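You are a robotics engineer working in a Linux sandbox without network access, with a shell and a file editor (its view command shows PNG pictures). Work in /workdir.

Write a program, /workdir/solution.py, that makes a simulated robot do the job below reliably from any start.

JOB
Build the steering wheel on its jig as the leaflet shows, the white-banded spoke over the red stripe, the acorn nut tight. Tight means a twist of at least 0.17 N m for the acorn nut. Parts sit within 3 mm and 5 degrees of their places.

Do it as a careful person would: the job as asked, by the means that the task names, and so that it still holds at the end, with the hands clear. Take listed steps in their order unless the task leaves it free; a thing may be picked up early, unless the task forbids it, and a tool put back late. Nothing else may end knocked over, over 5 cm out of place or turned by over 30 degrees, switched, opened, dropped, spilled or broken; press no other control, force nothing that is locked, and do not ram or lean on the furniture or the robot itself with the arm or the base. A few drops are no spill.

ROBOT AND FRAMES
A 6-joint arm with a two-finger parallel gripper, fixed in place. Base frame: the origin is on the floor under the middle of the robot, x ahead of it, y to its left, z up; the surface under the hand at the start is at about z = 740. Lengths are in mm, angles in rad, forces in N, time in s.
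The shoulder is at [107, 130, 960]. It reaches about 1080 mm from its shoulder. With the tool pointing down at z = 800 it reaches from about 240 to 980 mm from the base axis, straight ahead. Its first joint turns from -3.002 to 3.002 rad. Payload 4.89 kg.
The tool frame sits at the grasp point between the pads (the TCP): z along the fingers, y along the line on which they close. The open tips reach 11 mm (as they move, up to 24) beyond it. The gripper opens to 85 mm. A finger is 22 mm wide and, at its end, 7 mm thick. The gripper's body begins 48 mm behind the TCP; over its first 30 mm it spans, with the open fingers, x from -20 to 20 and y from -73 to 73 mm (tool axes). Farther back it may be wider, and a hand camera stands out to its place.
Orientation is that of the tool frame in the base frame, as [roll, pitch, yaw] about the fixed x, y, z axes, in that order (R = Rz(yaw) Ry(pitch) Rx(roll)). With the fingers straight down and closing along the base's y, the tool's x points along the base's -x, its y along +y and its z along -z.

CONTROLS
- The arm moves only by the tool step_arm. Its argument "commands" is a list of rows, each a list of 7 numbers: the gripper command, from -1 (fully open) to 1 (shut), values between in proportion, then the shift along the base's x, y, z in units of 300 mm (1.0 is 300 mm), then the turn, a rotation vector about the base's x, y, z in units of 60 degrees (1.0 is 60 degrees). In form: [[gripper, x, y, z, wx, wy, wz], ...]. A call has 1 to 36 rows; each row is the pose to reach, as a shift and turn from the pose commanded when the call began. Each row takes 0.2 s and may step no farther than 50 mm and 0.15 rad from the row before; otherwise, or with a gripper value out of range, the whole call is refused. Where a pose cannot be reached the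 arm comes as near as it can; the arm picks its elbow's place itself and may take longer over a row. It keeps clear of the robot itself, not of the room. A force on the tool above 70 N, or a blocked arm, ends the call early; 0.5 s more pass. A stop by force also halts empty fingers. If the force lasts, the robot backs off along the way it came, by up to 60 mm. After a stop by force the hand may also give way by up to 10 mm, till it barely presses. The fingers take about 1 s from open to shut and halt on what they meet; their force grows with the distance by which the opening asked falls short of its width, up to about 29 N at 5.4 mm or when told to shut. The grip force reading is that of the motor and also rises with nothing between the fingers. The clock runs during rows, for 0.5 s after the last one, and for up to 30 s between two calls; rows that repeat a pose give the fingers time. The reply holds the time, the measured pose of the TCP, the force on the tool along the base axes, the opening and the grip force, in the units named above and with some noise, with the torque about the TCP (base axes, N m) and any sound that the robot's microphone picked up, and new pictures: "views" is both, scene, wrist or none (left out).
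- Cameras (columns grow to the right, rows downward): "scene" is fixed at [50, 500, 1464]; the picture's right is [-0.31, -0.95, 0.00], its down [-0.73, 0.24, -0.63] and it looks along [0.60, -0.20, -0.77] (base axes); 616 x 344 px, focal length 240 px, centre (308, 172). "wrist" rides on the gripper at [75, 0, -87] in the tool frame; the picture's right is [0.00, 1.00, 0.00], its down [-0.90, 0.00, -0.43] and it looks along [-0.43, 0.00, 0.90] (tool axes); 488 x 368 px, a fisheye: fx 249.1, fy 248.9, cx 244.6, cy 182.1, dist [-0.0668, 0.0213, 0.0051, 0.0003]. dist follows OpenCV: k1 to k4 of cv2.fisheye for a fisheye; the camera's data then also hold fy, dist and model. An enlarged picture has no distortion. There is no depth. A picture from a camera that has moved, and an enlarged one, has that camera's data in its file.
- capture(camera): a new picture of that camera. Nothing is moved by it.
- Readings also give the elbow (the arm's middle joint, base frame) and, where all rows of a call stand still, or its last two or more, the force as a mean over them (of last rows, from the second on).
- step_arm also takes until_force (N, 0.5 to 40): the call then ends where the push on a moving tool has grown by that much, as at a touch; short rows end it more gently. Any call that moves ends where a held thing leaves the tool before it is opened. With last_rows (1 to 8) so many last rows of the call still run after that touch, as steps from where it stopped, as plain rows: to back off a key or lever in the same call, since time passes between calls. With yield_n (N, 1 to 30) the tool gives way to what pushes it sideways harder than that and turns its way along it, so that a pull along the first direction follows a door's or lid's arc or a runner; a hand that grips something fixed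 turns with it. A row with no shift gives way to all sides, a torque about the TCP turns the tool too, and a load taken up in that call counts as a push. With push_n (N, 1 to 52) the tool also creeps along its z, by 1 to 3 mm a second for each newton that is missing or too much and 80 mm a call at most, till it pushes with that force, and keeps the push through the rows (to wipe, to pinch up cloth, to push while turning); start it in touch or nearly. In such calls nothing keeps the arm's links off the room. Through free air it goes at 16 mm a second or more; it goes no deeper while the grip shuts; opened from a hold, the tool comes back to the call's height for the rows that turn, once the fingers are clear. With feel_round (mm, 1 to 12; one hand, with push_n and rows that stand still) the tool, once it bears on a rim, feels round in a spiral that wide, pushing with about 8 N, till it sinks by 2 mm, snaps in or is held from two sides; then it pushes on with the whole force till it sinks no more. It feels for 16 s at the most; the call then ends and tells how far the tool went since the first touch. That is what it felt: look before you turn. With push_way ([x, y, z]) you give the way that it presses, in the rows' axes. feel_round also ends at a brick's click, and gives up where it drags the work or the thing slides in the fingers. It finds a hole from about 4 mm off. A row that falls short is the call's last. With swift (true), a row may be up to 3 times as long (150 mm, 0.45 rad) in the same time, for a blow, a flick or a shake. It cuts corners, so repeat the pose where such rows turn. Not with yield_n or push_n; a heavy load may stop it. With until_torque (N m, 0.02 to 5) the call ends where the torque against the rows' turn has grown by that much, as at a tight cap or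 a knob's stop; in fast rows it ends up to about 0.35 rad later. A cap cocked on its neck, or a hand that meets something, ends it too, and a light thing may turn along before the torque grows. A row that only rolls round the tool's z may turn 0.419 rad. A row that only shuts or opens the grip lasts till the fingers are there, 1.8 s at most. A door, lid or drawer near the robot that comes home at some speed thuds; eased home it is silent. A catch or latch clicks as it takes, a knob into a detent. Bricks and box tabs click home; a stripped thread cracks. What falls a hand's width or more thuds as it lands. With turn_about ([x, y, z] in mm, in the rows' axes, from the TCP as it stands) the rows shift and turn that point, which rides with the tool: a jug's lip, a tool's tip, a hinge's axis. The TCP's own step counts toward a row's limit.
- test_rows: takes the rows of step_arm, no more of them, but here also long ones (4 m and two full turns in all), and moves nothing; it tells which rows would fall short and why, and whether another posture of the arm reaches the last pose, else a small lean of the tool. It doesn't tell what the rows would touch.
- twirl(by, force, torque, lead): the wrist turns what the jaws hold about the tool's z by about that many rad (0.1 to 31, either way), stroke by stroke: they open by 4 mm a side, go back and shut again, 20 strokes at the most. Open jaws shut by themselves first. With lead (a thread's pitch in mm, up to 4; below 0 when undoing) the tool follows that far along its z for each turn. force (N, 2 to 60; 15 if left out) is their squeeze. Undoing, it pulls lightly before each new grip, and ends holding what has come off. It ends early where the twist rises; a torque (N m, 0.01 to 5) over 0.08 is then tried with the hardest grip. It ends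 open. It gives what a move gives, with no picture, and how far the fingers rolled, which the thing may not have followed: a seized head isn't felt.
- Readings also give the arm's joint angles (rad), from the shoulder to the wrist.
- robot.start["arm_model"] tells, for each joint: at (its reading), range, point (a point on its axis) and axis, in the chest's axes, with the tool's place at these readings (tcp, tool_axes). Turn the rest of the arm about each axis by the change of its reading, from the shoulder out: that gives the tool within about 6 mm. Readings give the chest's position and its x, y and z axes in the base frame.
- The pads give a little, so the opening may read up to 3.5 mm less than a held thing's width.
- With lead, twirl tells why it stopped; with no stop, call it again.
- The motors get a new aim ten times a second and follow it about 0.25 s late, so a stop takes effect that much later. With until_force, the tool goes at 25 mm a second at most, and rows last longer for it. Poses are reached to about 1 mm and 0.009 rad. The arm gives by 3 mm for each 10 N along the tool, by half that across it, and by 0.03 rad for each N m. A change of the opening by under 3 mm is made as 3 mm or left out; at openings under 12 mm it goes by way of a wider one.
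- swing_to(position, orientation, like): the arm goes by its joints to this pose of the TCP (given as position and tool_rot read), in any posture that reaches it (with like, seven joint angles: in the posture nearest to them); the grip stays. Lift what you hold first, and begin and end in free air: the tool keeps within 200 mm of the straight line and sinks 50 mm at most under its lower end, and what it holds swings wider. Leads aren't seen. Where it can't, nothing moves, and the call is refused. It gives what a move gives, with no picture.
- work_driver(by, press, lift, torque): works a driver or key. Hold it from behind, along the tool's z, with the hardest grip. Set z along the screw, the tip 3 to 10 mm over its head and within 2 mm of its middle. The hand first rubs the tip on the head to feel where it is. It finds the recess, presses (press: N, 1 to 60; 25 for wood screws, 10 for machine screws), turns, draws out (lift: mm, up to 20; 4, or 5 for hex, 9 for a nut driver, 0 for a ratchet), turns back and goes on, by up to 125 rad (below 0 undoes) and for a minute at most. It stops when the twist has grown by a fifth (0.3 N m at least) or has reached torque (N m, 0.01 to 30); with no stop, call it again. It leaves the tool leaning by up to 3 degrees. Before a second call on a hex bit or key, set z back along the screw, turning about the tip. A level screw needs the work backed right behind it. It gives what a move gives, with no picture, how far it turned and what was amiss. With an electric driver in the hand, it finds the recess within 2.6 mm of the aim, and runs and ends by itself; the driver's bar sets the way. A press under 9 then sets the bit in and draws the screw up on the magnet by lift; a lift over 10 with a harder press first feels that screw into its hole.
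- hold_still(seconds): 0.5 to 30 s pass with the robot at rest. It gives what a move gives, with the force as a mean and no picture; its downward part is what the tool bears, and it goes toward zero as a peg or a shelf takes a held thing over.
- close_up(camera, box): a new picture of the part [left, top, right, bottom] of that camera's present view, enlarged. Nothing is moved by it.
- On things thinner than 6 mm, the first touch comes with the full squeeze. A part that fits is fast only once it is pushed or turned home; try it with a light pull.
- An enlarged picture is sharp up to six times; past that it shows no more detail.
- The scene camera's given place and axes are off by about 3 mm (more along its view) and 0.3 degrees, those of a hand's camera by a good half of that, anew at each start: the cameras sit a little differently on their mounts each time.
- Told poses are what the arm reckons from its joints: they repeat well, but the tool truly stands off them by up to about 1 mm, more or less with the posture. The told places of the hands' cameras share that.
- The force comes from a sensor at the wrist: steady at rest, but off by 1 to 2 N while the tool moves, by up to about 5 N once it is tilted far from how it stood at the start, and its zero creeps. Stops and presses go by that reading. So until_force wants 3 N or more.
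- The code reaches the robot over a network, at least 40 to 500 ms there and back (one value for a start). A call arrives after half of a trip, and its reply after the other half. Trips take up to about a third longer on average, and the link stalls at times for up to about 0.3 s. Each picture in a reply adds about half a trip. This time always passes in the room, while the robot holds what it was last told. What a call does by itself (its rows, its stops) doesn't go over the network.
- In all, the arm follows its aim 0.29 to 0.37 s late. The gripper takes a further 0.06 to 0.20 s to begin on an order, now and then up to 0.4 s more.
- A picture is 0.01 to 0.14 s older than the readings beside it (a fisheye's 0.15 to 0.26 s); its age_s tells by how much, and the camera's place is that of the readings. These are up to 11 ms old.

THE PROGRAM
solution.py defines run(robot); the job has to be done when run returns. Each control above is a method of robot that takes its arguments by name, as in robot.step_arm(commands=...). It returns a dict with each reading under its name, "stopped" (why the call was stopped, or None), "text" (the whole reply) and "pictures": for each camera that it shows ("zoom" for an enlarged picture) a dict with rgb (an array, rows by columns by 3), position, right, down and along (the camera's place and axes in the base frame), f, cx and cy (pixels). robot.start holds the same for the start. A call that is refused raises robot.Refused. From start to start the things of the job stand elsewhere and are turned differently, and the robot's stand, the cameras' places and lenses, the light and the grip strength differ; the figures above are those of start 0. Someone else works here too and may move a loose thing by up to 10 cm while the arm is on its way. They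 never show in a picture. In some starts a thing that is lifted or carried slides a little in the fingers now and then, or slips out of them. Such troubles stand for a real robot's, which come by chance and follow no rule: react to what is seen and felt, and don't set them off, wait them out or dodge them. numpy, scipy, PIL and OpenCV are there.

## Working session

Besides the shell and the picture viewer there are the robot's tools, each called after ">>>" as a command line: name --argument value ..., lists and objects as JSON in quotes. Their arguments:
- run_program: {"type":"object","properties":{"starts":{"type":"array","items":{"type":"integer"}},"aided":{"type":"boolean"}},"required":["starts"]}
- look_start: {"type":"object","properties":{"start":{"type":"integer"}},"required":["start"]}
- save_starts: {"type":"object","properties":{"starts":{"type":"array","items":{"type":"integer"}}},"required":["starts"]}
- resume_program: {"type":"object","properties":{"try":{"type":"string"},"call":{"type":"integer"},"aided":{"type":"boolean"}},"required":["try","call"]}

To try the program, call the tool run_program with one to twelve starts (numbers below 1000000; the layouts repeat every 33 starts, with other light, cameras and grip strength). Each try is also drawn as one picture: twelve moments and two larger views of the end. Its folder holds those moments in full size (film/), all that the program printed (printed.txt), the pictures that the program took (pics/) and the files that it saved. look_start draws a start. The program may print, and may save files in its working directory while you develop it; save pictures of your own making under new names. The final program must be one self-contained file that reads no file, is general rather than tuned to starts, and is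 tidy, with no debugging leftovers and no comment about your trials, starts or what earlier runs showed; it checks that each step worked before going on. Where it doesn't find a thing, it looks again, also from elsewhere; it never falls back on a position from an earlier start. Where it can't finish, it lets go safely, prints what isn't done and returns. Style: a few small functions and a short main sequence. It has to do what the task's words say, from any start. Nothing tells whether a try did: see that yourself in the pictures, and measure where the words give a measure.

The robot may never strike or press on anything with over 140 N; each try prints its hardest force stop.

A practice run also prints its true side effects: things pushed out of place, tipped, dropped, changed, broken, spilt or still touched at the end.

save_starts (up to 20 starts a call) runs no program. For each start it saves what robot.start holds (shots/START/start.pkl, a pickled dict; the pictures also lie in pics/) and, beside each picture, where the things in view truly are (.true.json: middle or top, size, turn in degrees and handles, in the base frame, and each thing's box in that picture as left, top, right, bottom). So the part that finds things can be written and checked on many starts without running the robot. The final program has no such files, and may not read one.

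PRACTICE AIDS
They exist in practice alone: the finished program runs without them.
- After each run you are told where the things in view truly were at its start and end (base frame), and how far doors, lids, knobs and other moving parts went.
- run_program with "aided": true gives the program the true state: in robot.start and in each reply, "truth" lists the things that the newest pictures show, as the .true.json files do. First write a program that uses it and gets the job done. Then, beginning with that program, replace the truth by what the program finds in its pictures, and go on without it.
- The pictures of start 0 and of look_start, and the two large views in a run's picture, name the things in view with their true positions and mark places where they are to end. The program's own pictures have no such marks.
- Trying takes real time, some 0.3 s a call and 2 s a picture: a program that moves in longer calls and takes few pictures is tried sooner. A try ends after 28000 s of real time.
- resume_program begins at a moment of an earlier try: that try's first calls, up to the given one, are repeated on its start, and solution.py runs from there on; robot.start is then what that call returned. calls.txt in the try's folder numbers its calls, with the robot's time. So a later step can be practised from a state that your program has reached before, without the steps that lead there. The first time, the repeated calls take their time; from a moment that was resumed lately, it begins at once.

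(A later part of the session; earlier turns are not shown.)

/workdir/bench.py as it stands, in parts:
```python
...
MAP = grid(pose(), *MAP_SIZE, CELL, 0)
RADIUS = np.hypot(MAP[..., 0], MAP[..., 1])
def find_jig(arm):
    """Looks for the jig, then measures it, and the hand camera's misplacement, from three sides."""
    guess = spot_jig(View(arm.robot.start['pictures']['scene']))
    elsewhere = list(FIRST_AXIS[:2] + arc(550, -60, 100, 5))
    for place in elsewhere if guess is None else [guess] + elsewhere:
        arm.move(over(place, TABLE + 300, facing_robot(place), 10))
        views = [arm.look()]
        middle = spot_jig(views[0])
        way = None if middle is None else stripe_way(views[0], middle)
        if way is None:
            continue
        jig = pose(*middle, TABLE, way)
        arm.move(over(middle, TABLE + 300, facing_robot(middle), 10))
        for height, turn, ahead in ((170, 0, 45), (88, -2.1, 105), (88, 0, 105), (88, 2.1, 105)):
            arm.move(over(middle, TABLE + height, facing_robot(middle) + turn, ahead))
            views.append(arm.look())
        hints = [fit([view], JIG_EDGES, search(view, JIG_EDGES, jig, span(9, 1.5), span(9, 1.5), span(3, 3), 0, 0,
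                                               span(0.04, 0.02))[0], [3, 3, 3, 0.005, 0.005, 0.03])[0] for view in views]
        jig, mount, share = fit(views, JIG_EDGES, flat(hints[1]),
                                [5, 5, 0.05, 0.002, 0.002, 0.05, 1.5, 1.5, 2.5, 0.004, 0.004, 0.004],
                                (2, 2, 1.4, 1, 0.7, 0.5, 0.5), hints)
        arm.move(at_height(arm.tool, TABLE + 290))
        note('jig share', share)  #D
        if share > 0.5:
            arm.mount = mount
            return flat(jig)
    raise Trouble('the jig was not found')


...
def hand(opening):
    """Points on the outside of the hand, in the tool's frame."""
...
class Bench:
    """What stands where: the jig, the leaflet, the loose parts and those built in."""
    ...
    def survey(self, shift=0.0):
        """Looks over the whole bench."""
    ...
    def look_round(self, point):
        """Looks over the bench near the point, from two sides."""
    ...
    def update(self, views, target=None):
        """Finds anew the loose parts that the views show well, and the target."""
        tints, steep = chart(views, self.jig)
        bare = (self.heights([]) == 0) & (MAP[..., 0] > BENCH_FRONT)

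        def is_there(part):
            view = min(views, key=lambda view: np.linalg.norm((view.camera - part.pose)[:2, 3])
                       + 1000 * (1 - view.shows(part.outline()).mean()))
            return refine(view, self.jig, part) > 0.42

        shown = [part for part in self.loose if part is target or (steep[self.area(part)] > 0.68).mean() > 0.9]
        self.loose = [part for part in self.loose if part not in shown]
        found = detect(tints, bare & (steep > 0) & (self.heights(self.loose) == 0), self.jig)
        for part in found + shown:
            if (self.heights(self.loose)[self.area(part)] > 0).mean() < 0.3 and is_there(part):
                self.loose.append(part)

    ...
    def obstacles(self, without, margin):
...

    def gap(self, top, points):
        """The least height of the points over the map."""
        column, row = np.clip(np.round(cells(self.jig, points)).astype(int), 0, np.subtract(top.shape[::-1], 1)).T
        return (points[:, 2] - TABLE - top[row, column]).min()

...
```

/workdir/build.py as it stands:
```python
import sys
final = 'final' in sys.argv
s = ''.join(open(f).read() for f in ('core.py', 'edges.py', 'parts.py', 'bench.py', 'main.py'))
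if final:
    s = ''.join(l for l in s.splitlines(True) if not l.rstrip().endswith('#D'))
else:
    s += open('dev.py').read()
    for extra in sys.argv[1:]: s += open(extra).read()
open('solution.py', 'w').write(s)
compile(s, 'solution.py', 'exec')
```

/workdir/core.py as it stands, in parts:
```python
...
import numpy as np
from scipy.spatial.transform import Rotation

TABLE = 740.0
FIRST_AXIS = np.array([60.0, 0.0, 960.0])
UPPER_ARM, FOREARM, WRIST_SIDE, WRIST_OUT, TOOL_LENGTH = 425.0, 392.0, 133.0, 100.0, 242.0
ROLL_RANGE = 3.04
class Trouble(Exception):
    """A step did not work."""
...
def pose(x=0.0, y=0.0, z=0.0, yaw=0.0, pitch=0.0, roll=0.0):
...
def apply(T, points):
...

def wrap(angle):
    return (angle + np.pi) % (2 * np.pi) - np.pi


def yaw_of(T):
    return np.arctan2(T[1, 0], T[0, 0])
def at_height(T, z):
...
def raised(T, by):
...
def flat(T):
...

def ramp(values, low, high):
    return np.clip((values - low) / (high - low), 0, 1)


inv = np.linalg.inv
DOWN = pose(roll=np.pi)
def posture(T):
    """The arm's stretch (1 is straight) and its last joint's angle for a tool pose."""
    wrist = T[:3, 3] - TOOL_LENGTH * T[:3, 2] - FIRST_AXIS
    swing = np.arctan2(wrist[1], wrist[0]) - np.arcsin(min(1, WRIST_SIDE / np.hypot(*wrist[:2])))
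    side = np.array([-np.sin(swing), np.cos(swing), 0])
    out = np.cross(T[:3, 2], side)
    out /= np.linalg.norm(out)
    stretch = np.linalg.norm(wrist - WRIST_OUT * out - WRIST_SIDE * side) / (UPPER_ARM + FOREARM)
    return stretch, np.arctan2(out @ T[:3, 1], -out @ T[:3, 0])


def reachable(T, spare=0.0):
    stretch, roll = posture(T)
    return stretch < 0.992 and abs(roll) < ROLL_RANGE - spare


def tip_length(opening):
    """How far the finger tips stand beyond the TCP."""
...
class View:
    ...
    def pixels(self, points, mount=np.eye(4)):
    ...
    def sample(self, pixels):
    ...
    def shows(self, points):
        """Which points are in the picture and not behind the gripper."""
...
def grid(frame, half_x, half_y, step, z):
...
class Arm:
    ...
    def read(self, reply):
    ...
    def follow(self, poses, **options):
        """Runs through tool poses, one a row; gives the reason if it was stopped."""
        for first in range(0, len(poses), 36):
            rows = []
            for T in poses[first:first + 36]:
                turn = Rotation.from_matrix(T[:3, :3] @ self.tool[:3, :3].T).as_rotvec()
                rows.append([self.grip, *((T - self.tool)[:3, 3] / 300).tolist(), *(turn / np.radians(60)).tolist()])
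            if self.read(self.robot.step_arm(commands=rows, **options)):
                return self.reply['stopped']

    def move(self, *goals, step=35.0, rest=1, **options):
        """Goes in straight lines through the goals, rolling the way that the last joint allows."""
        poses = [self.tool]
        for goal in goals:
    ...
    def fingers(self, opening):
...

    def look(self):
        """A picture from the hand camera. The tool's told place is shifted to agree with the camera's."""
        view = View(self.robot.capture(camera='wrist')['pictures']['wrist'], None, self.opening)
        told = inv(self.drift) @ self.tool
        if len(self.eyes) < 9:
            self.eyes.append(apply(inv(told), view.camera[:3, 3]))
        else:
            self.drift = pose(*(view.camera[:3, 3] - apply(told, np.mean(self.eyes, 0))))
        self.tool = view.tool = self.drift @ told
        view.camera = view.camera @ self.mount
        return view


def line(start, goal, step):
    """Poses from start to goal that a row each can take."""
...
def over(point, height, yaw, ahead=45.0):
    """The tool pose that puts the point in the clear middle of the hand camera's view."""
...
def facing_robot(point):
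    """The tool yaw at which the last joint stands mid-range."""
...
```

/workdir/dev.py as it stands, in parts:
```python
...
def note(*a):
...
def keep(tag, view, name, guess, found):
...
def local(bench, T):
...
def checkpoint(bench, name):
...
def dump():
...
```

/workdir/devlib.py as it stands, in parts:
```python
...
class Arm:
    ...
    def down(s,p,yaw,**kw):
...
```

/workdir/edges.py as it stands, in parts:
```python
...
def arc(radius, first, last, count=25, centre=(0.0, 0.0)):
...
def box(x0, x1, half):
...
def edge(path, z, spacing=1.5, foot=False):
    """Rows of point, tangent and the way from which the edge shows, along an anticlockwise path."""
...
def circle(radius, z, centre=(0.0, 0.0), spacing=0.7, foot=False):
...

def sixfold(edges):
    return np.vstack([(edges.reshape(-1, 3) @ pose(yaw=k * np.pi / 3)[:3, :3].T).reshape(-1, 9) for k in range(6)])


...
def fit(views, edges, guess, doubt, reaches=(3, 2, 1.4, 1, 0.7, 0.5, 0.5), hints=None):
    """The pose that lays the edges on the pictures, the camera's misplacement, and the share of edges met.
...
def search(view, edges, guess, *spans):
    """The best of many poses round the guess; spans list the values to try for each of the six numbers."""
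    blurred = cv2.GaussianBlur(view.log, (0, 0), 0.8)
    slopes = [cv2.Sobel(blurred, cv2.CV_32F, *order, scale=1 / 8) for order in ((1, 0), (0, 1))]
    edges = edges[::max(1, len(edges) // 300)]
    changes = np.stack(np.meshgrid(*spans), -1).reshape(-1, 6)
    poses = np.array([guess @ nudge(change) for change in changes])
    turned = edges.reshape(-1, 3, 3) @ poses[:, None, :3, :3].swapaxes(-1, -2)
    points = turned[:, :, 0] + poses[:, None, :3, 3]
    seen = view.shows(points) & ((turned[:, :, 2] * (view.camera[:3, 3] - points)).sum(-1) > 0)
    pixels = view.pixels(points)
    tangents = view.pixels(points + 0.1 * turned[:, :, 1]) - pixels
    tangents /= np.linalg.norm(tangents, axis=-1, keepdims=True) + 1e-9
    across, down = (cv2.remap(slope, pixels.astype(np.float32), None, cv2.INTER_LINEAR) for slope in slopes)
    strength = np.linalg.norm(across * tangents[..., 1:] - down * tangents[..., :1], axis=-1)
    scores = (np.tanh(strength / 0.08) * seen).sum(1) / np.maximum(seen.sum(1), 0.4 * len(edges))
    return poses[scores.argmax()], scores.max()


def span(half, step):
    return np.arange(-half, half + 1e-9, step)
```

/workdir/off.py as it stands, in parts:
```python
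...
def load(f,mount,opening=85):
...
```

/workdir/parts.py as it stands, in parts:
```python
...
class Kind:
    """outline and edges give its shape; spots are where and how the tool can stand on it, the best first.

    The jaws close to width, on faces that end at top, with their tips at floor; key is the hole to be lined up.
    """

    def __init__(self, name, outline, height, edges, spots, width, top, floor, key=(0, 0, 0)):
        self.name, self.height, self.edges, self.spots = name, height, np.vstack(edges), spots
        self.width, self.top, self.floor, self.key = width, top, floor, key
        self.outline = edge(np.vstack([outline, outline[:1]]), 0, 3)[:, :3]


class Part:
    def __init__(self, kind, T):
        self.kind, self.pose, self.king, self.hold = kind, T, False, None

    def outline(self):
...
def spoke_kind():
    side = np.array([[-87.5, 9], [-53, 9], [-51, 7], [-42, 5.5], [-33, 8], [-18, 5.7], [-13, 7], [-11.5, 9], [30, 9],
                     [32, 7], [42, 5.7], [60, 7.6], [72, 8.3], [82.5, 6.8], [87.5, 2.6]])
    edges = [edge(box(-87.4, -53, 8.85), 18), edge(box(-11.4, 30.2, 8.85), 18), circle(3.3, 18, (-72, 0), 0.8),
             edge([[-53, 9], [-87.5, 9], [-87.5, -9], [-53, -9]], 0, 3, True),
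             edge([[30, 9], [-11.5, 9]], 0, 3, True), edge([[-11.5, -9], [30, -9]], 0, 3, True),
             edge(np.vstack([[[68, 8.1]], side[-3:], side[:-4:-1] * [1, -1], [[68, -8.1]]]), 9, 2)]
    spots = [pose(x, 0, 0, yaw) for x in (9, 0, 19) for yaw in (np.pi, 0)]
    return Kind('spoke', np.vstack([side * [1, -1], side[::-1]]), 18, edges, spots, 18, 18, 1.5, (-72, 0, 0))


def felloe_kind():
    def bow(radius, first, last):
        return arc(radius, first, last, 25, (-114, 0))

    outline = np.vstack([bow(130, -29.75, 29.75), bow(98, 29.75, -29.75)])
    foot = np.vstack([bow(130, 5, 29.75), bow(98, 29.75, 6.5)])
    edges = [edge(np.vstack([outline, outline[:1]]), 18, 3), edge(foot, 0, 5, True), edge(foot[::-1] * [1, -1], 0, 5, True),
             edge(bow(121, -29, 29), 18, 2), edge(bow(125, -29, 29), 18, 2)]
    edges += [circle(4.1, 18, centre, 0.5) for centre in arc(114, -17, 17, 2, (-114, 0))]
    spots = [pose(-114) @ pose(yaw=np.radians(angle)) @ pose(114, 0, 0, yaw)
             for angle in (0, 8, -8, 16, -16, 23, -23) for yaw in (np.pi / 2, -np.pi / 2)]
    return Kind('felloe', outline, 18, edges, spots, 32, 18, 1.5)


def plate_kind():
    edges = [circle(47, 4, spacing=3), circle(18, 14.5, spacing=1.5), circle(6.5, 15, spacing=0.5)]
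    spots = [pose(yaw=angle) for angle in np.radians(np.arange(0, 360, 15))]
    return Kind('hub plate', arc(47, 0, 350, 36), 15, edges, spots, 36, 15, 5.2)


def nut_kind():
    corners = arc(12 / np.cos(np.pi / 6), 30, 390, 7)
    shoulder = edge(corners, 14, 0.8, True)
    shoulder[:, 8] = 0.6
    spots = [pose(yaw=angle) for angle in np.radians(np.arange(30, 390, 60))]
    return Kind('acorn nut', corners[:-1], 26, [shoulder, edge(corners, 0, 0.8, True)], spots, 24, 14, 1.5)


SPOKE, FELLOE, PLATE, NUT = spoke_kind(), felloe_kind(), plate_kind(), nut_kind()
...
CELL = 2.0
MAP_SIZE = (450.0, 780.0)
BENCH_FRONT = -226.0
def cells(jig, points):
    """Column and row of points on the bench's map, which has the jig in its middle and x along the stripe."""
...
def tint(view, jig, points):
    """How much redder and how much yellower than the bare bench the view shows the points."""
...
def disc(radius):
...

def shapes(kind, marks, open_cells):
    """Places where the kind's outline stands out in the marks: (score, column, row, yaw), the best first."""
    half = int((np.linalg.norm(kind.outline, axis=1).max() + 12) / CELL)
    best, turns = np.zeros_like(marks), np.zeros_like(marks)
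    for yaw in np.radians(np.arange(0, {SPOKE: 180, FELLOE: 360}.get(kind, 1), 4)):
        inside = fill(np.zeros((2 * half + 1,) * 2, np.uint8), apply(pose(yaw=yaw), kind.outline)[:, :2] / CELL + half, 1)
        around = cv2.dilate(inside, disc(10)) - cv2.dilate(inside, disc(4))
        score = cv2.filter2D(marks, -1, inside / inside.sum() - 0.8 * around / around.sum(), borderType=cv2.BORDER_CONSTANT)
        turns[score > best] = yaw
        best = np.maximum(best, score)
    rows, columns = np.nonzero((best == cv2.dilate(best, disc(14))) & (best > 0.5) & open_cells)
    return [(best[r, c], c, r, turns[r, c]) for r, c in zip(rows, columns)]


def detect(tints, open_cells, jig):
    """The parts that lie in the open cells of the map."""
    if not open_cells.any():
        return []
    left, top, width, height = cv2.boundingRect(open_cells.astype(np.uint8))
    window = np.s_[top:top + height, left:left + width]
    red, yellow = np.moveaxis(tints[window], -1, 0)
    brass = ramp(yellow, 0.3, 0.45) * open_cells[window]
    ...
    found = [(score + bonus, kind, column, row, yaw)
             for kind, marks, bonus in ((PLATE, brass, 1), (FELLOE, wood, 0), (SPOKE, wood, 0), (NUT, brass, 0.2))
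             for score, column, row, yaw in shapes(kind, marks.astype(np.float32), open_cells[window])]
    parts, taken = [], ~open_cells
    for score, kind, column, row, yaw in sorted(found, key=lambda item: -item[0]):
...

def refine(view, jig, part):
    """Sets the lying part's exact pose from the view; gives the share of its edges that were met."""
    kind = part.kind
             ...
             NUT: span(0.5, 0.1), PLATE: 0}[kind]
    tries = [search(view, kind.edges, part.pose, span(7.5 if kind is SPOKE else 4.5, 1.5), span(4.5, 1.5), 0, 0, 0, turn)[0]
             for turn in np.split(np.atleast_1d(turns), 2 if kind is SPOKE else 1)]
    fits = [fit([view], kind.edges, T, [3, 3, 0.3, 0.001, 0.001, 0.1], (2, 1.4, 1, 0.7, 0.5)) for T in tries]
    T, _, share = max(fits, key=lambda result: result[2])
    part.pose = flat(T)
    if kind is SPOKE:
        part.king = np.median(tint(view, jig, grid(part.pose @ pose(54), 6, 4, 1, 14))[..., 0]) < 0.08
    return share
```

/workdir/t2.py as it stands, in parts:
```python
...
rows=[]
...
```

View /workdir/m.png

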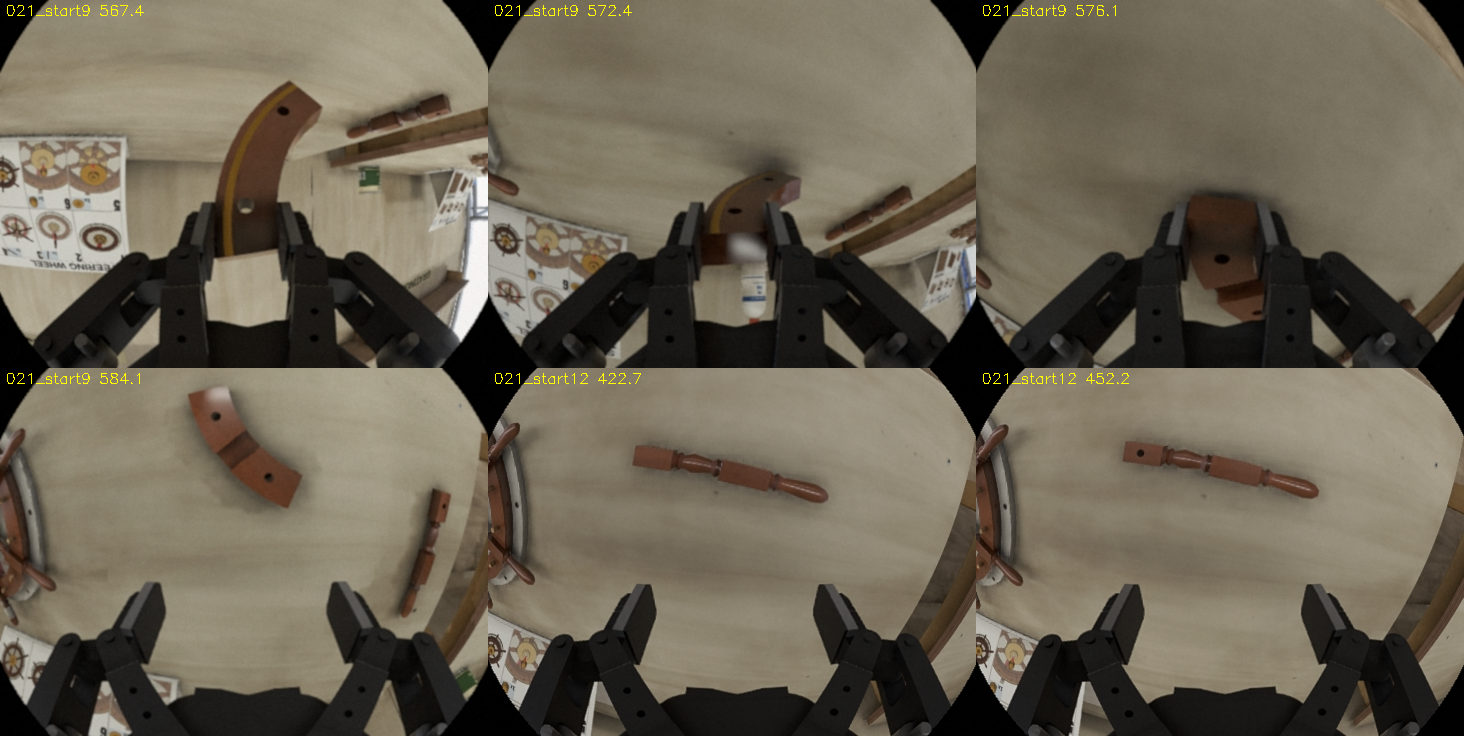

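```bash
cd /workdir && mkdir -p old && cp core.py edges.py parts.py bench.py main.py old/ && python - <<'EOF'
def sub(f, pairs):
    s=open(f).read()
    for a,b in pairs:
        assert s.count(a)==1,(f,a,s.count(a))
        s=s.replace(a,b)
    open(f,'w').write(s)

sub('core.py',[
("from scipy.spatial.transform import Rotation","from scipy.ndimage import maximum_filter1d\nfrom scipy.spatial.transform import Rotation"),
('''    """The arm's stretch (1 is straight) and its last joint's angle for a tool pose."""''','''    """The arm's stretch (1 is straight), its last joint's angle and its wrist's height for a tool pose."""'''),
('''    stretch = np.linalg.norm(wrist - WRIST_OUT * out - WRIST_SIDE * side) / (UPPER_ARM + FOREARM)
    return stretch, np.arctan2(out @ T[:3, 1], -out @ T[:3, 0])


def reachable(T, spare=0.0):
    stretch, roll = posture(T)
    return stretch < 0.992 and abs(roll) < ROLL_RANGE - spare
''','''    wrist -= WRIST_OUT * out + WRIST_SIDE * side
    return np.linalg.norm(wrist) / ARM_LENGTH, np.arctan2(out @ T[:3, 1], -out @ T[:3, 0]), wrist[2] + FIRST_AXIS[2]


def reachable(T, least_stretch=0.0):
    stretch, roll, wrist = posture(T)
    return least_stretch < stretch < 0.992 and abs(roll) < ROLL_RANGE and wrist > TABLE + 105
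'''),
("UPPER_ARM, FOREARM, WRIST_SIDE, WRIST_OUT, TOOL_LENGTH = 425.0, 392.0, 133.0, 100.0, 242.0","ARM_LENGTH, WRIST_SIDE, WRIST_OUT, TOOL_LENGTH = 817.0, 133.0, 100.0, 242.0"),
('''def wrap(angle):
    return (angle + np.pi) % (2 * np.pi) - np.pi


''',''),
('''            if self.read(self.robot.step_arm(commands=rows, **options)):
                return self.reply['stopped']
''','''            try:
                if self.read(self.robot.step_arm(commands=rows, **options)):
                    return self.reply['stopped']
            except self.robot.Refused as refusal:
                raise Trouble(f'a move was refused: {refusal}')
'''),
('''def ramp(values''','''def span(half, step):
    return np.arange(-half, half + 1e-9, step)


def ramp(values'''),
])
sub('edges.py',[('''

def span(half, step):
    return np.arange(-half, half + 1e-9, step)
''','')])

sub('parts.py',[
('''    """outline and edges give its shape; spots are where and how the tool can stand on it, the best first.

    The jaws close to width, on faces that end at top, with their tips at floor; key is the hole to be lined up.
    """

    def __init__(self, name, outline, height, edges, spots, width, top, floor, key=(0, 0, 0)):
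        self.name, self.height, self.edges, self.spots = name, height, np.vstack(edges), spots
''','''    """outline and edges give its shape, and marks are the edges that show only when it lies the right way up.

    spots are where and how the tool can stand on it, the best first. The jaws close to width, on faces that end
    at top, with their tips at floor. key is the hole to be lined up.
    """

    def __init__(self, name, count, outline, height, edges, marks, spots, width, top, floor, key=(0, 0, 0)):
        self.name, self.count, self.height, self.spots = name, count, height, spots
        self.plain, self.marks, self.edges = np.vstack(edges), marks, np.vstack(edges + marks)
'''),
("self.kind, self.pose, self.king, self.hold = kind, T, False, None","self.kind, self.pose = kind, T\n        self.king, self.tipped, self.hold = False, False, None"),
(" edge(box(-11.4, 30.2, 8.85), 18), circle(3.3, 18, (-72, 0), 0.8),"," edge(box(-11.4, 30.2, 8.85), 18),"),
("    return Kind('spoke', np.vstack([side * [1, -1], side[::-1]]), 18, edges, spots, 18, 18, 1.5, (-72, 0, 0))",
 "    outline, hole = np.vstack([side * [1, -1], side[::-1]]), circle(3.3, 18, (-72, 0), 0.8)\n    return Kind('spoke', 6, outline, 18, edges, [hole], spots, 18, 18, 1.5, (-72, 0, 0))"),
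('''18, 3), edge(foot, 0, 5, True), edge(foot[::-1] * [1, -1], 0, 5, True),
             edge(bow(121, -29, 29), 18, 2), edge(bow(125, -29, 29), 18, 2)]
    edges += [circle(4.1, 18, centre, 0.5) for centre in arc(114, -17, 17, 2, (-114, 0))]
''','''18, 3),
             edge(foot, 0, 5, True), edge(foot[::-1] * [1, -1], 0, 5, True),
             *(circle(4.1, 18, centre, 0.5) for centre in arc(114, -17, 17, 2, (-114, 0)))]
    inlay = [edge(bow(radius, -29, 29), 18, 2) for radius in (121, 125)]
'''),
("Kind('felloe', outline, 18, edges, spots,","Kind('felloe', 6, outline, 18, edges, inlay, spots,"),
("Kind('hub plate', arc(47, 0, 350, 36), 15, edges, spots,","Kind('hub plate', 1, arc(47, 0, 350, 36), 15, edges, [], spots,"),
("Kind('acorn nut', corners[:-1], 26, [shoulder, edge(corners, 0, 0.8, True)], spots,","Kind('acorn nut', 1, corners[:-1], 26, [shoulder, edge(corners, 0, 0.8, True)], [], spots,"),
("def shapes(kind, marks, open_cells):\n    \"\"\"Places where the kind's outline stands out in the marks: (score, column, row, yaw), the best first.\"\"\"",
 "def shapes(kind, colour, middles, least):\n    \"\"\"Cells among the middles round which the kind's outline stands out in colour: (score, column, row, yaw).\"\"\""),
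("best, turns = np.zeros_like(marks), np.zeros_like(marks)","colour = colour.astype(np.float32)\n    best, turns = np.zeros_like(colour), np.zeros_like(colour)"),
("cv2.filter2D(marks, -1, inside","cv2.filter2D(colour, -1, inside"),
("(best > 0.5) & open_cells)","(best > least) & middles)"),
('''def detect(tints, open_cells, jig):
    """The parts that lie in the open cells of the map."""
    if not open_cells.any():
        return []
''','''def detect(tints, steep, open_cells, jig):
    """The parts that lie in the open cells of the map."""
    open_cells = open_cells & (steep > 0)
    if not open_cells.any():
        return []
'''),
('''             for kind, marks, bonus in''','''             for kind, colour, bonus in'''),
("shapes(kind, marks.astype(np.float32), open_cells[window])]","shapes(kind, colour, (open_cells & (steep > 0.72))[window], 0.5)]"),
("search(view, kind.edges, part.pose,","search(view, kind.plain, part.pose,"),
("fit([view], kind.edges, T, [3, 3, 0.3","fit([view], kind.plain, T, [3, 3, 0.3"),
('''    part.pose = flat(T)
''','''    part.pose = flat(T)
    if kind.marks:
        marks = np.vstack(kind.marks)
        sides = marks[:, :3] + np.multiply.outer([-1.5, 1.5], np.cross(marks[:, 3:6], marks[:, 6:]))
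        inside, outside = view.sample(view.pixels(apply(T, sides)))
        part.tipped = np.median(np.linalg.norm(inside - outside, axis=-1)) < 0.16
        part.contrast = np.median(np.linalg.norm(inside - outside, axis=-1))  #D
'''),
('''    """Sets the lying part's exact pose from the view; gives the share of its edges that were met."""''','''    """Sets the lying part's exact pose and its way up from the view; gives the share of its edges that were met."""'''),
])

b=open('bench.py').read()
b=b.replace("found = detect(tints, bare & (steep > 0) & (self.heights(self.loose) == 0), self.jig)","found = detect(tints, steep, bare & (self.obstacles(None, 4) <= self.heights([]).clip(0, 0)), self.jig)")
b=b.replace("found = detect(tints, steep, bare & (self.obstacles(None, 4) <= self.heights([]).clip(0, 0)), self.jig)","found = detect(tints, steep, (self.heights(self.loose) == 0) & (MAP[..., 0] > BENCH_FRONT), self.jig)")
b=b.replace("        bare = (self.heights([]) == 0) & (MAP[..., 0] > BENCH_FRONT)\n","")
b=b[:b.index("    def gap(self")]+'''    def under(self, top, points):
        """What the map holds at the points' places."""
        column, row = np.moveaxis(np.round(cells(self.jig, points)).astype(int), -1, 0)
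        return top[row.clip(0, top.shape[0] - 1), column.clip(0, top.shape[1] - 1)]

    def gap(self, top, points):
        """The least height of the points over the map."""
        return (points[:, 2] - TABLE - self.under(top, points)).min()

    def missing(self):
        known = [part.kind for part in self.loose + self.built]
        return [kind for kind in (SPOKE, FELLOE, PLATE, NUT) if known.count(kind) < kind.count]

    def travel(self, goal, load=None):
        """Goes up, across and down to the goal, no higher than the hand and its load need to."""
        arm, top = self.arm, np.maximum(self.obstacles(load, 12), 14)
        points = hand(arm.opening)
        if load:
            points = np.vstack([points, apply(inv(load.hold), load.kind.outline - [0, 0, 8])])
        path = [arm.tool] + line(arm.tool, goal, 30)
        clear = maximum_filter1d([T[2, 3] + 10 - self.gap(top, apply(T, points)) for T in path], 5)
        heights = np.minimum(np.maximum.accumulate(np.maximum(clear, arm.tool[2, 3])),
                             np.maximum.accumulate(np.maximum(clear, goal[2, 3])[::-1])[::-1])
        if arm.move(*map(at_height, path, heights), goal):
            raise Trouble(f'the arm was stopped on its way: {arm.reply["stopped"]}')

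    def find_stray(self, kind, point):
        """Looks near the point for a part that lies askew on the jig or on other parts."""
        top = self.heights(self.loose)
        top[(MAP[..., 0] > 0) & (np.abs(MAP[..., 1]) < 18) & (top == 12)] = 13
        top[(top == 12) | (MAP[..., 0] < BENCH_FRONT)] = 0
        level = grid(self.jig, *MAP_SIZE, CELL, 35)
        for ahead, reach in ((10, 160), (60, 40)):
            self.travel(over(point, TABLE + 240, facing_robot(point), ahead))
            view = self.arm.look()
            rays = view.camera[:3, 3] - level
            known = ~view.shows(level) | (MAP[..., 0] < BENCH_FRONT)
            for z in (0, 12, 17, 28, 37, 46):
                known |= self.under(top, level + rays * (z - 35) / rays[..., 2:]) > z
            red, yellow = np.moveaxis(tint(view, self.jig, level), -1, 0)
            colour = ramp(yellow, 0.3, 0.45) if kind in (PLATE, NUT) else ramp(red, 0.1, 0.25)
            colour[cv2.dilate(known.astype(np.uint8), disc(3)) > 0] = 0.25
            found = shapes(kind, colour, np.linalg.norm(level[..., :2] - point[:2], axis=-1) < reach, 0.3)
            note('  STRAY look', kind.name, [(round(float(f[0]), 2), *MAP[f[2], f[1], :2].tolist()) for f in sorted(found)[::-1][:3]], self.arm.reply['time'])  #D
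            keep('stray', view, kind.name, colour.astype(np.float16), top.astype(np.float16))  #D
            if not found:
                return None
            _, column, row, yaw = max(found)
            point = level[row, column]
        return Part(kind, self.jig @ pose(*MAP[row, column], yaw))
'''
open('bench.py','w').write(b)
EOF
cat > main.py <<'EOF'


# ---------------------------------------------------------------- taking and moving parts

LEANS = [(pitch, roll) for pitch in span(0.7, 0.175) for roll in span(0.26, 0.13)]
LOOK_FROM = 60.0


def holds(kind, leans):
    """Tool poses on the part, in its own frame, each with how awkward it is."""
    for floor in (kind.floor, 7, 13):
        for pitch, roll in leans:
            low = 11 * abs(np.sin(pitch)) + (kind.width / 2 + 7.5) * abs(np.sin(roll))
            if floor + low > kind.top - 2:
                continue
            for spot in kind.spots:
                hold = raised(spot, floor + low) @ pose(pitch=pitch, roll=roll) @ DOWN @ pose(z=-tip_length(kind.width))
                backward, camera_low = hold[:3, 0] @ kind.key < 0, max(0, -hold[2, 0])
                yield (np.linalg.norm((spot - kind.spots[0])[:2, 3]) + 25 * backward + 8 * (floor - kind.floor)
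                       + 40 * abs(pitch) + 150 * abs(roll) + 40 * camera_low), hold


def aim(seat, part, hold):
    """The seat, turned for a round part so that the tool needn't follow the part's own turn."""
    return seat @ pose(yaw=-yaw_of(hold)) if part.kind in (PLATE, NUT) else seat


def in_reach(tool):
    return reachable(tool) and reachable(raised(tool, LOOK_FROM))


def choose_grip(bench, part, top, leans=((0, 0),), seat=None):
    """The best (hold, opening) that is clear of the heights in top, and that serves at the seat too."""
    here = bench.arm.tool[:3, 0]
    for _, hold in sorted(holds(part.kind, leans), key=lambda option: option[0] - (part.pose @ option[1])[:3, 0] @ here):
        tool = part.pose @ hold
        if in_reach(tool) and (seat is None or reachable(aim(seat, part, hold) @ hold)):
            for opening in part.kind.width + np.array([18, 12, 7]):
                if bench.gap(top, apply(tool, hand(opening))) > 0.5:
                    return hold, opening
    return None


def righting_moves(part):
    """Ways to right a tipped part: the tool's poses from the grip on; the last is the way out.

    A felloe is taken by one end, swung under the hand and laid over on its other end.
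    A spoke is rolled till it settles on its next face.
    """
    for side in (1, -1):
        if part.kind is FELLOE:
            end = part.pose @ pose(-114) @ pose(yaw=0.35 * side) @ pose(114, 0, 11, -side * np.pi / 2)
            yield [end @ pose(x, 0, z, pitch=pitch) @ DOWN @ pose(z=1.5 - tip_length(FELLOE.width))
                   for x, z, pitch in ((0, 0, -0.87), (0, 102, -0.87), (10, 102, 1.05), (10, 84, 1.05),
                                       (65, 60, 0.6), (105, -2, 0), (105, 20, 0))]
        else:
            for yaw in (0, np.pi):
                yield [part.pose @ pose(9, 0, 9, yaw) @ pose(0, -side * y, z, roll=side * roll) @ DOWN
                       @ pose(z=-2 - tip_length(SPOKE.width))
                       for y, z, roll in ((0, 0, 0), (0, 18, 0), (0, 14, 0.97), (0, 0, 0.97), (25, 8, 0.97))]


def way_to_right(bench, part, top):
    """Righting moves for which the bench has room and the arm has reach."""
    if bench.gap(cv2.dilate(top, disc(1.6 * part.kind.width)), part.outline()) < -1:
        return None
    room = np.where(MAP[..., 0] > 220, 400, np.where(top > 0, top + 10, -20))
    for moves in righting_moves(part):
        rolls = [posture(T)[1] for T in moves]
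        if np.ptp(rolls) < 2 and all(reachable(T, 0.4) and in_reach(T) and bench.gap(room, apply(T, hand(40))) > 0
                                     for T in moves):
            return moves
    return None


def useful_grip(bench, part, top, seat):
    """A grip with which the part can go to the seat, or be righted if it is tipped."""
    if not part.tipped:
        return choose_grip(bench, part, top, seat=seat)
    moves = way_to_right(bench, part, top)
    return moves and (inv(part.pose) @ moves[0], part.kind.width + 16)


def free_place(bench, part, seat):
    """Where the held part can be laid down so that it is clear of the wheel and easy to take again."""
    top, wide = bench.obstacles(part, 2), bench.obstacles(part, 24)
    wide[(RADIUS < 220) | (MAP[..., 0] < BENCH_FRONT + 30) | (MAP[..., 0] > 200)] = 99
    places = grid(bench.jig, 200, 560, 20, 0).reshape(-1, 3)
    places = places[np.abs(np.linalg.norm(places[:, :2] - FIRST_AXIS[:2], axis=1) - 620) < 240]
    places = places[np.argsort(np.linalg.norm(places - part.pose[:3, 3], axis=1))]
    for tipped in [True, False] if part.tipped and seat is not None else [False]:
        for place in places:
            for turn in sorted(span(3.0, 0.5), key=abs):
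                trial = Part(part.kind, pose(*place, yaw_of(part.pose) + turn))
                trial.tipped, tool = tipped, trial.pose @ part.hold
                if (bench.gap(wide, trial.outline()) > -1 and in_reach(tool)
                        and bench.gap(top, apply(raised(tool, 3), hand(part.kind.width + 12))) > 0
                        and useful_grip(bench, trial, cv2.dilate(top, disc(4)), seat)):
                    return trial.pose
    raise Trouble('there is no free place on the bench')


def in_fingers(arm, part):
    return arm.grip > 0.9 and abs(arm.opening + 1 - part.kind.width) < 3.5


def check_grip(arm, part):
    if not in_fingers(arm, part):
        raise Trouble(f'the {part.kind.name} is not in the fingers')


def find_in_hand(arm, part):
    """Measures how the part sits in the fingers: as it did, sunk between them, or shifted and swung."""
    check_grip(arm, part)
    view, kind = arm.look(), part.kind
    pads = pose(z=tip_length(kind.width) - 6)
    frame, to_pads = arm.tool @ pads, inv(part.hold @ pads)
    edges = moved(to_pads, kind.edges)
    sunk = search(view, edges, frame, 0, 0, span(8, 1) + 6, 0, 0, 0)
    swung = search(view, edges, frame, span(9, 1.5), 0, span(7.5, 1.5) + 4.5, 0, span(0.24, 0.03), 0)
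    results = []
    for handicap, guess, doubt in ((0, frame, [1, 0.5, 0.15, 0.002, 0.002, 0.006]),
                                   (0.05, sunk, [0.4, 0.5, 1, 0.002, 0.003, 0.006]),
                                   (0.1, swung, [2, 0.5, 1, 0.002, 0.03, 0.006])):
        found, _, share = fit([view], edges, guess, doubt, (2, 1.4, 1, 0.7, 0.5, 0.5))
        shift = np.linalg.norm(apply(found, edges[:, :3]) - apply(frame, edges[:, :3]), axis=1).max()
        if not handicap or shift > 2.8:
            results.append((share - handicap, share, found))
    _, share, found = max(results, key=lambda result: result[0])
    d = inv(frame) @ found; note('  in hand', d[:3, 3].round(1), (1000 * cv2.Rodrigues(d[:3, :3])[0].ravel()).round(), *(f'{r[1]:.2f}' for r in results), 'MOVED' * int(share != results[0][1]))  #D
    keep('hand', view, kind.name, arm.tool @ inv(part.hold), found @ to_pads)  #D
    if share < 0.4:
        raise Trouble(f'the {kind.name} does not sit in the fingers as it should')
    part.pose = found @ to_pads
    part.hold = inv(part.pose) @ arm.tool


def grasp(arm, part, hold, opening):
    tool = part.pose @ hold
    arm.fingers(opening)
    arm.move(raised(tool, 28))
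    arm.move(tool, step=5, until_force=6)
    part.hold = inv(part.pose) @ arm.tool
    tips = apply(part.hold, [0, 0, tip_length(part.kind.width)])[2]
    if (arm.tool - tool)[2, 3] > 2.5 and tips > part.kind.top - 5:
        raise Trouble(f'the fingers met something on their way to the {part.kind.name}')
    arm.fingers(0)
    note('  gripped', arm.opening, round(tips, 1), arm.reply['contact_force'], arm.reply['time'])  #D
    check_grip(arm, part)


def carry(bench, part, goal):
    arm = bench.arm
    arm.move(raised(arm.tool, 30))
    check_grip(arm, part)
    inject(bench, part, goal)  #D
    bench.travel(goal, part)
    check_grip(arm, part)


def let_go(arm):
    if arm.grip > 0.9 and arm.opening > 5:
        arm.fingers(arm.opening + 12)
    arm.move(raised(arm.tool, LOOK_FROM))
    arm.fingers(85)


def set_down(bench, part, seat=None):
    """Lays the held part on a free place, from which it can go on to the seat."""
    arm, place = bench.arm, free_place(bench, part, seat)
    note('  set down at', local(bench, place))  #D
    carry(bench, part, raised(place @ part.hold, 30))
    arm.move(raised(place @ part.hold, -12), step=4, until_force=4)
    part.pose, part.hold = place, None
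    let_go(arm)


def turn_over(bench, part, seat):
    """Rights the held part where it lies."""
    arm = bench.arm
    _, lifted, swung, *lowering, way_out = way_to_right(bench, part, bench.obstacles(part, 2))
    note('  TURN over', part.kind.name, local(bench, part.pose))  #D
    arm.move(lifted, swung)
    check_grip(arm, part)
    arm.move(*lowering, step=4, until_force=20 if part.kind is FELLOE else 5)
    arm.fingers(part.kind.width + 5)
    arm.move(way_out, step=5)
    part.hold = None
    let_go(arm)
    bench.look_round(part.pose[:3, 3])


# ---------------------------------------------------------------- fitting parts

def line_up(arm, part, target):
    """Brings the held part to the target; the last corrections are for its hole."""
    arm.move(target @ part.hold)
    for _ in range(2):
        miss = apply(target, part.kind.key) - apply(arm.tool @ inv(part.hold), part.kind.key)
        if np.hypot(*miss[:2]) > 0.4:
            arm.move(pose(*miss[:2]) @ arm.tool)


def work_in(arm, reach):
    """Circles the tool under a light push, so that the part in or under the fingers finds its way down."""
    turns = np.arange(1, 25)
    radii = reach * np.minimum(np.minimum(turns / 12, 1), (24 - turns) / 4)
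    start = arm.tool
    arm.follow([pose(r * np.cos(k * np.pi / 4), r * np.sin(k * np.pi / 4)) @ start for k, r in zip(turns, radii)], push_n=4)
    note('  WORKED in', (arm.tool - start)[:3, 3].round(1), arm.reply['contact_force'], arm.reply['stopped'])  #D


def height_over(seat, arm, part):
    """How far the held part's middle or its hole is above the seat."""
    return apply(inv(seat) @ arm.tool @ inv(part.hold), [(0, 0, 0), part.kind.key])[:, 2].max()


def engage(bench, part, seat):
    """Takes the held part to the jig and lowers it onto its pin, dowels or stud."""
    arm, kind = bench.arm, part.kind
    rise, engaged = {SPOKE: (21, 12.5), FELLOE: (21, 10), PLATE: (29, 3), NUT: (14, 13)}[kind]
    carry(bench, part, raised(seat @ part.hold, rise + 12))
    for _ in range(4):
        find_in_hand(arm, part)
        line_up(arm, part, raised(seat, rise))
        arm.move(raised(arm.tool, -rise - 4), step=3, until_force=5)
        note('  down', (inv(seat) @ arm.tool @ inv(part.hold))[:3, 3].round(1), bool(arm.reply['stopped']))  #D
        if height_over(seat, arm, part) > engaged:
            work_in(arm, 1.6)
        find_in_hand(arm, part)
        if height_over(seat, arm, part) < engaged:
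            return
        arm.move(raised(arm.tool, rise - height_over(seat, arm, part) + 4))
    raise Trouble(f'the {kind.name} does not go into its place')


def on_top(seat, part):
    """The tool pose at which the shut finger tips touch the seated part."""
    return seat @ pose(*part.kind.spots[0][:2, 3], part.kind.height + tip_length(0), yaw_of(part.hold)) @ DOWN


def press(arm, touch, above=14):
    """Presses down with the shut finger tips and tells how far above the touch pose they bear."""
    arm.move(at_height(arm.tool, touch[2, 3] + above), raised(touch, above))
    if arm.grip < 1:
        arm.fingers(0)
    arm.move(raised(touch, -6), step=3, until_force=5)
    note('  pressed', round((arm.tool - touch)[2, 3], 1), bool(arm.reply['stopped']), 'HIGH' * int(abs((arm.tool - touch)[2, 3]) > 1.8))  #D
    return (arm.tool - touch)[2, 3]


def press_home(arm, part, seat):
    """Lets go of the engaged part and presses it down. If it hangs it is rubbed in, or else taken again."""
    touch = on_top(seat, part)
    arm.fingers(arm.opening + 10)
    proud = press(arm, touch)
    for _ in range(3):
        if proud > 1.8:
            work_in(arm, 3)
            proud = press(arm, touch)
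    if abs(proud) > 1.8:
        arm.move(raised(arm.tool, 4))
        arm.fingers(part.kind.width + 12)
        arm.move(raised(touch, proud - 11), step=3, until_force=5)
        arm.fingers(0)
        raise Trouble(f'the {part.kind.name} does not go home')


def screw_down(arm, part, seat):
    """Starts the nut on the stud and turns it till it is tight. If it isn't home then, it is taken off again."""
    arm.follow([arm.tool] * 3, push_n=8, feel_round=3)
    note('  felt', (inv(seat) @ arm.tool @ inv(part.hold))[:3, 3].round(1), arm.reply['stopped'])  #D
    stop = ''
    for _ in range(3):
        stop = stop or arm.twirl(by=20, torque=0.3, lead=1.5)
        note('  twirl', (inv(seat) @ arm.tool @ inv(part.hold))[:3, 3].round(1), stop, arm.opening)  #D
    gripping = arm.tool
    if 'torque asked for' not in stop or press(arm, on_top(seat, part)) > 2.5:
        arm.move(raised(arm.tool, 4))
        arm.fingers(part.kind.width + 12)
        arm.move(gripping, step=3, until_force=5)
        for _ in range(3):
            if not in_fingers(arm, part):
                arm.twirl(by=-20, torque=0.8, lead=-1.5)
        raise Trouble('the acorn nut did not come tight on the plate')


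def insert(bench, part, seat):
    arm, kind = bench.arm, part.kind
    find_in_hand(arm, part)
    seat = aim(seat, part, part.hold)
    engage(bench, part, seat)
    if kind is NUT:
        screw_down(arm, part, seat)
    elif kind is not PLATE:
        press_home(arm, part, seat)
    let_go(arm)
    part.pose, part.hold = seat, None
    bench.loose.remove(part)
    bench.built.append(part)


# ---------------------------------------------------------------- the job

def distance(part, other):
    return np.linalg.norm(part.outline()[:, None, :2] - other.outline()[:, :2], axis=-1).min()


def candidates(bench, kind, king):
    """The loose parts that could be meant, those near the jig first."""
    for shift in (0, 60, None):
        parts = [part for part in bench.loose if part.kind is kind and (part.king or not king)]
        if parts:
            return sorted(parts, key=lambda part: np.linalg.norm(part.outline() - bench.jig[:3, 3], axis=1).min())
        if shift is None:
            raise Trouble(f'no {kind.name} was found')
        note('  SURVEY')  #D
        bench.survey(shift)


def plan(bench, kind, seat, king):
    """The part to take next, its grip, and what is to be done with it."""
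    parts, seated = candidates(bench, kind, king), Part(kind, seat)
    in_the_way = [part for part in bench.loose if kind is SPOKE and distance(part, seated) < 12]
    for part in parts:
        grip = set(in_the_way) <= {part} and useful_grip(bench, part, bench.obstacles(part, 2), seat)
        if grip:
            return part, grip, turn_over if part.tipped else insert
    for part in in_the_way + parts + sorted(bench.loose, key=lambda other: distance(other, parts[0]))[1:3]:
        grip = choose_grip(bench, part, bench.obstacles(part, 2), LEANS)
        if grip:
            return part, grip, set_down
    raise Trouble(f'the {kind.name} cannot be gripped where it lies')


def approach(bench, *step):
    """Goes over the part to take next, until a look from there bears the plan out."""
    arm = bench.arm
    for look in range(7):
        part, grip, action = plan(bench, *step)
        above = raised(part.pose @ grip[0], LOOK_FROM)
        away = inv(arm.tool) @ above
        note(' approach', part.kind.name, local(bench, part.pose), action.__name__, grip[0][:3, 3].round(), grip[1], 'contrast %.2f' % getattr(part, 'contrast', 9))  #D
        if look and np.linalg.norm(away[:3, 3]) < 8 + 6 * look and (away[0, 0] > 0.95 or look > 2):
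            return part, grip, action
        bench.travel(above)
        count = len(bench.loose)
        bench.update([arm.look()], part)
        if len(bench.loose) < count:
            note('  LOST from sight', count, len(bench.loose))  #D
            bench.look_round(part.pose[:3, 3])
    raise Trouble('the part to take next could not be made out')


def fetch_stray(bench, part):
    """Feels how high the stray part lies, takes it and lays it on the bench."""
    arm = bench.arm
    touch = pose(*part.pose[:2, 3], TABLE + part.kind.height + tip_length(0), facing_robot(part.pose[:3, 3])) @ DOWN
    bench.travel(raised(touch, 70))
    part.pose = raised(part.pose, max(0, press(arm, touch, 70)))
    arm.move(raised(arm.tool, 20))
    grip = choose_grip(bench, part, bench.obstacles(None, 2), LEANS)
    note('  STRAY', part.kind.name, local(bench, part.pose), round(part.pose[2, 3] - TABLE), grip and grip[0][:3, 3].round())  #D
    if not grip:
        raise Trouble(f'a {part.kind.name} lies where it cannot be gripped')
    bench.loose.append(part)
    grasp(arm, part, *grip)
    set_down(bench, part)


def recover(bench):
    """After a mishap: lays down what is still held, looks at what lies there now and clears away strays."""
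    arm = bench.arm
    for part in [part for part in bench.loose if part.hold is not None]:
        if in_fingers(arm, part):
            set_down(bench, part)
        else:
            bench.loose.remove(part)
    spot = arm.tool[:3, 3]
    let_go(arm)
    bench.look_round(spot)
    note('  COUNT', len(bench.loose) + len(bench.built), [p.kind.name for p in bench.loose if p.tipped])  #D
    for kind in bench.missing():
        stray = bench.find_stray(kind, spot) or bench.find_stray(kind, bench.jig[:3, 3])
        if stray:
            fetch_stray(bench, stray)


def install(bench, kind, seat, king):
    trouble = None
    for _ in range(14):
        try:
            if trouble:
                recover(bench)
            trouble = None
            part, grip, action = approach(bench, kind, seat, king)
            grasp(bench.arm, part, *grip)
            action(bench, part, seat if part.kind is kind else None)
            if action is insert:
                return
        except Trouble as mishap:
            note('  TROUBLE', mishap, '|', bench.arm.reply['stopped'], local(bench, bench.arm.tool), round(bench.arm.tool[2, 3] - TABLE), bench.arm.reply['time'])  #D
            trouble = mishap
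    raise trouble or Trouble(f'the {kind.name} could not be put in')


def steps(jig):
    """The leaflet's steps: the part's name, its kind and its seat."""
    round_the_jig = [jig @ pose(yaw=k * np.pi / 3) for k in range(6)]
    middle = pose(*jig[:3, 3], facing_robot(jig[:3, 3]))
    return ([('king spoke' if k == 0 else f'spoke {k + 1}', SPOKE, T @ pose(105, 0, 20)) for k, T in enumerate(round_the_jig)]
            + [(f'felloe {k + 1}', FELLOE, T @ pose(114, 0, 29)) for k, T in enumerate(round_the_jig)]
            + [('hub plate', PLATE, raised(middle, 38)), ('acorn nut', NUT, raised(middle, 53))])


def withdraw(arm):
    """Lowers what may still be held till it rests, lets go and takes the hand clear."""
    if arm.grip > 0.9 and arm.opening > 5:
        arm.move(at_height(arm.tool, TABLE), step=5, until_force=4)
    let_go(arm)
    arm.move(at_height(arm.tool, max(arm.tool[2, 3], TABLE + 220)))


def run(robot):
    arm, done = Arm(robot), 0
    try:
        bench = Bench(arm)
        note('jig', bench.jig[:2, 3].round(1), arm.mount[:3, 3].round(1), len(bench.loose), sum(p.tipped for p in bench.loose))  #D
        for name, kind, seat in steps(bench.jig):
            note(name, arm.reply['time'])  #D
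            checkpoint(bench, name)  #D
            install(bench, kind, seat, name == 'king spoke')
            done += 1
        note('DONE', arm.reply['time'])  #D
    except Trouble as trouble:
        print(f'Not done: {", ".join(name for name, _, _ in steps(pose(500))[done:])} ({trouble}).')
    finally:  #D
        dump()  #D
    withdraw(arm)
EOF
python - <<'EOF'
import os; os.chdir('/workdir')
def sub(f, pairs):
    s=open(f).read()
    for a,b in pairs:
        assert s.count(a)==1,(f,a,s.count(a))
        s=s.replace(a,b)
    open(f,'w').write(s)
sub('edges.py',[('''def sixfold(edges):
    return np.vstack([(edges.reshape(-1, 3) @ pose(yaw=k * np.pi / 3)[:3, :3].T).reshape(-1, 9) for k in range(6)])
''','''def moved(T, edges):
    return np.hstack([apply(T, edges[:, :3]), edges[:, 3:6] @ T[:3, :3].T, edges[:, 6:] @ T[:3, :3].T])


def sixfold(edges):
    return np.vstack([moved(pose(yaw=k * np.pi / 3), edges) for k in range(6)])
'''),("    return poses[scores.argmax()], scores.max()","    return poses[scores.argmax()]")])
sub('parts.py',[("0, 0, 0, turn)[0]","0, 0, 0, turn)")])
sub('bench.py',[("span(0.04, 0.02))[0], [3","span(0.04, 0.02)), [3")])
sub('core.py',[('''    def look(self):''','''    def twirl(self, **options):
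        """Turns what the jaws hold, stroke by stroke; gives the reason if it ended early."""
        stop = self.read(self.robot.twirl(force=20, **options))
        self.grip = 1.0 if self.reply['finger_force'] > 10 else 1 - self.opening / 42.5
        return stop or ''

    def look(self):''')])
open('dev.py','a').write('''INJECT = 0.0
RNG = np.random.default_rng()
def inject(bench, part, goal):
    """dev: open the fingers at a random moment of the carry"""
    part.drops = getattr(part, 'drops', 0)
    if RNG.random() >= INJECT or DROPPED.count((len(bench.built))) >= 1: return
    DROPPED.append(len(bench.built))
    arm = bench.arm; rows = []
    real = arm.follow
    arm.follow = lambda poses, **o: rows.extend(poses)
    bench.travel(goal, part)
    del arm.follow
    k = int(RNG.integers(1, max(2, min(len(rows) - 3, 30))))
    cmds = []
    for i, T in enumerate(rows[:k + 4]):
        turn = Rotation.from_matrix(T[:3, :3] @ arm.tool[:3, :3].T).as_rotvec()
        cmds.append([1.0 if i < k else 1 - (part.kind.width + 8) / 42.5, *((T - arm.tool)[:3, 3] / 300).tolist(), *(turn / np.radians(60)).tolist()])
    arm.grip = cmds[-1][0]
    arm.read(arm.robot.step_arm(commands=cmds))
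    raise Trouble('INJECTED drop')
DROPPED = []
''')
EOF
python build.py; grep -h "twirl" runs/018_start0/dev.txt | cut -c1-150; grep -n "finger_force\|Refused" exp_nut.py | head -3; ls shots | head -30 | tr '\n' ' '; sed -n 1,40p t2.py
```

```text
  twirl [-0.9 -1.2  5.5] None 18.326
  twirl [-0.2 -0.1  1.9] None 15.708
  twirl [-1.1  0.6  0.6] the twist at the wrist rose to the torque asked for 4.014
0 1 10 11 12 13 14 15 16 17 18 19 2 3 4 5 6 7 8 9 import sys,pickle,json,time
exec(open('off4.py').read().split("if __name__")[0]); exec(open('bench.py').read())
rows=[]
for s in S:
    V,jig=load(s)
    jig,m,sh=calib([v for t,v in V if t in('jig','top')],jig); jig=flat(jig)
    for t,v in V: v.camera=v.camera@m
    vs=[v for t,v in V if t=='survey']; t0=time.time()
    b=Bench.__new__(Bench); b.jig=jig; b.loose=[]; b.built=[]; b.leaflet=None
    b.update(vs)
    print(s,len(b.loose),[sum(p.kind is k for p in b.loose) for k in (SPOKE,FELLOE,PLATE,NUT)],sum(p.king for p in b.loose),round(time.time()-t0,1),np.sort([p.score for p in b.loose])[:3].round(2))
    pickle.dump((jig,b.leaflet,[(p.kind.name,p.pose,p.king) for p in b.loose]),open(f'/tmp/b{s}.pkl','wb'))
    P=grid(jig,*MAP_SIZE,CELL,0); tot=0;w=0
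    for v in vs:
        sight=v.camera[:3,3]-P; steep=sight[...,2]/np.linalg.norm(sight,axis=-1)
        tr=v.shows(P)*(steep>0.45)*steep**10
        tot=tot+(np.exp(v.sample(v.pixels(P)))-12)*tr[...,None]; w=w+tr
    im=(tot/np.maximum(w,1e-9)[...,None]).clip(0,255).astype(np.uint8)
    h=(b.heights(b.loose)>0).astype(np.uint8); im[(cv2.dilate(h,disc(2))-h)>0]=(0,0,255)
    im=np.ascontiguousarray(np.rot90(im)[:,::-1][...,::-1])
    rows.append(cv2.resize(im[10:350,40:740],None,fx=.7,fy=.7,interpolation=cv2.INTER_AREA))
cv2.imwrite('m.png',np.vstack([np.hstack(rows[i:i+3]) for i in range(0,len(rows),3)]))
```

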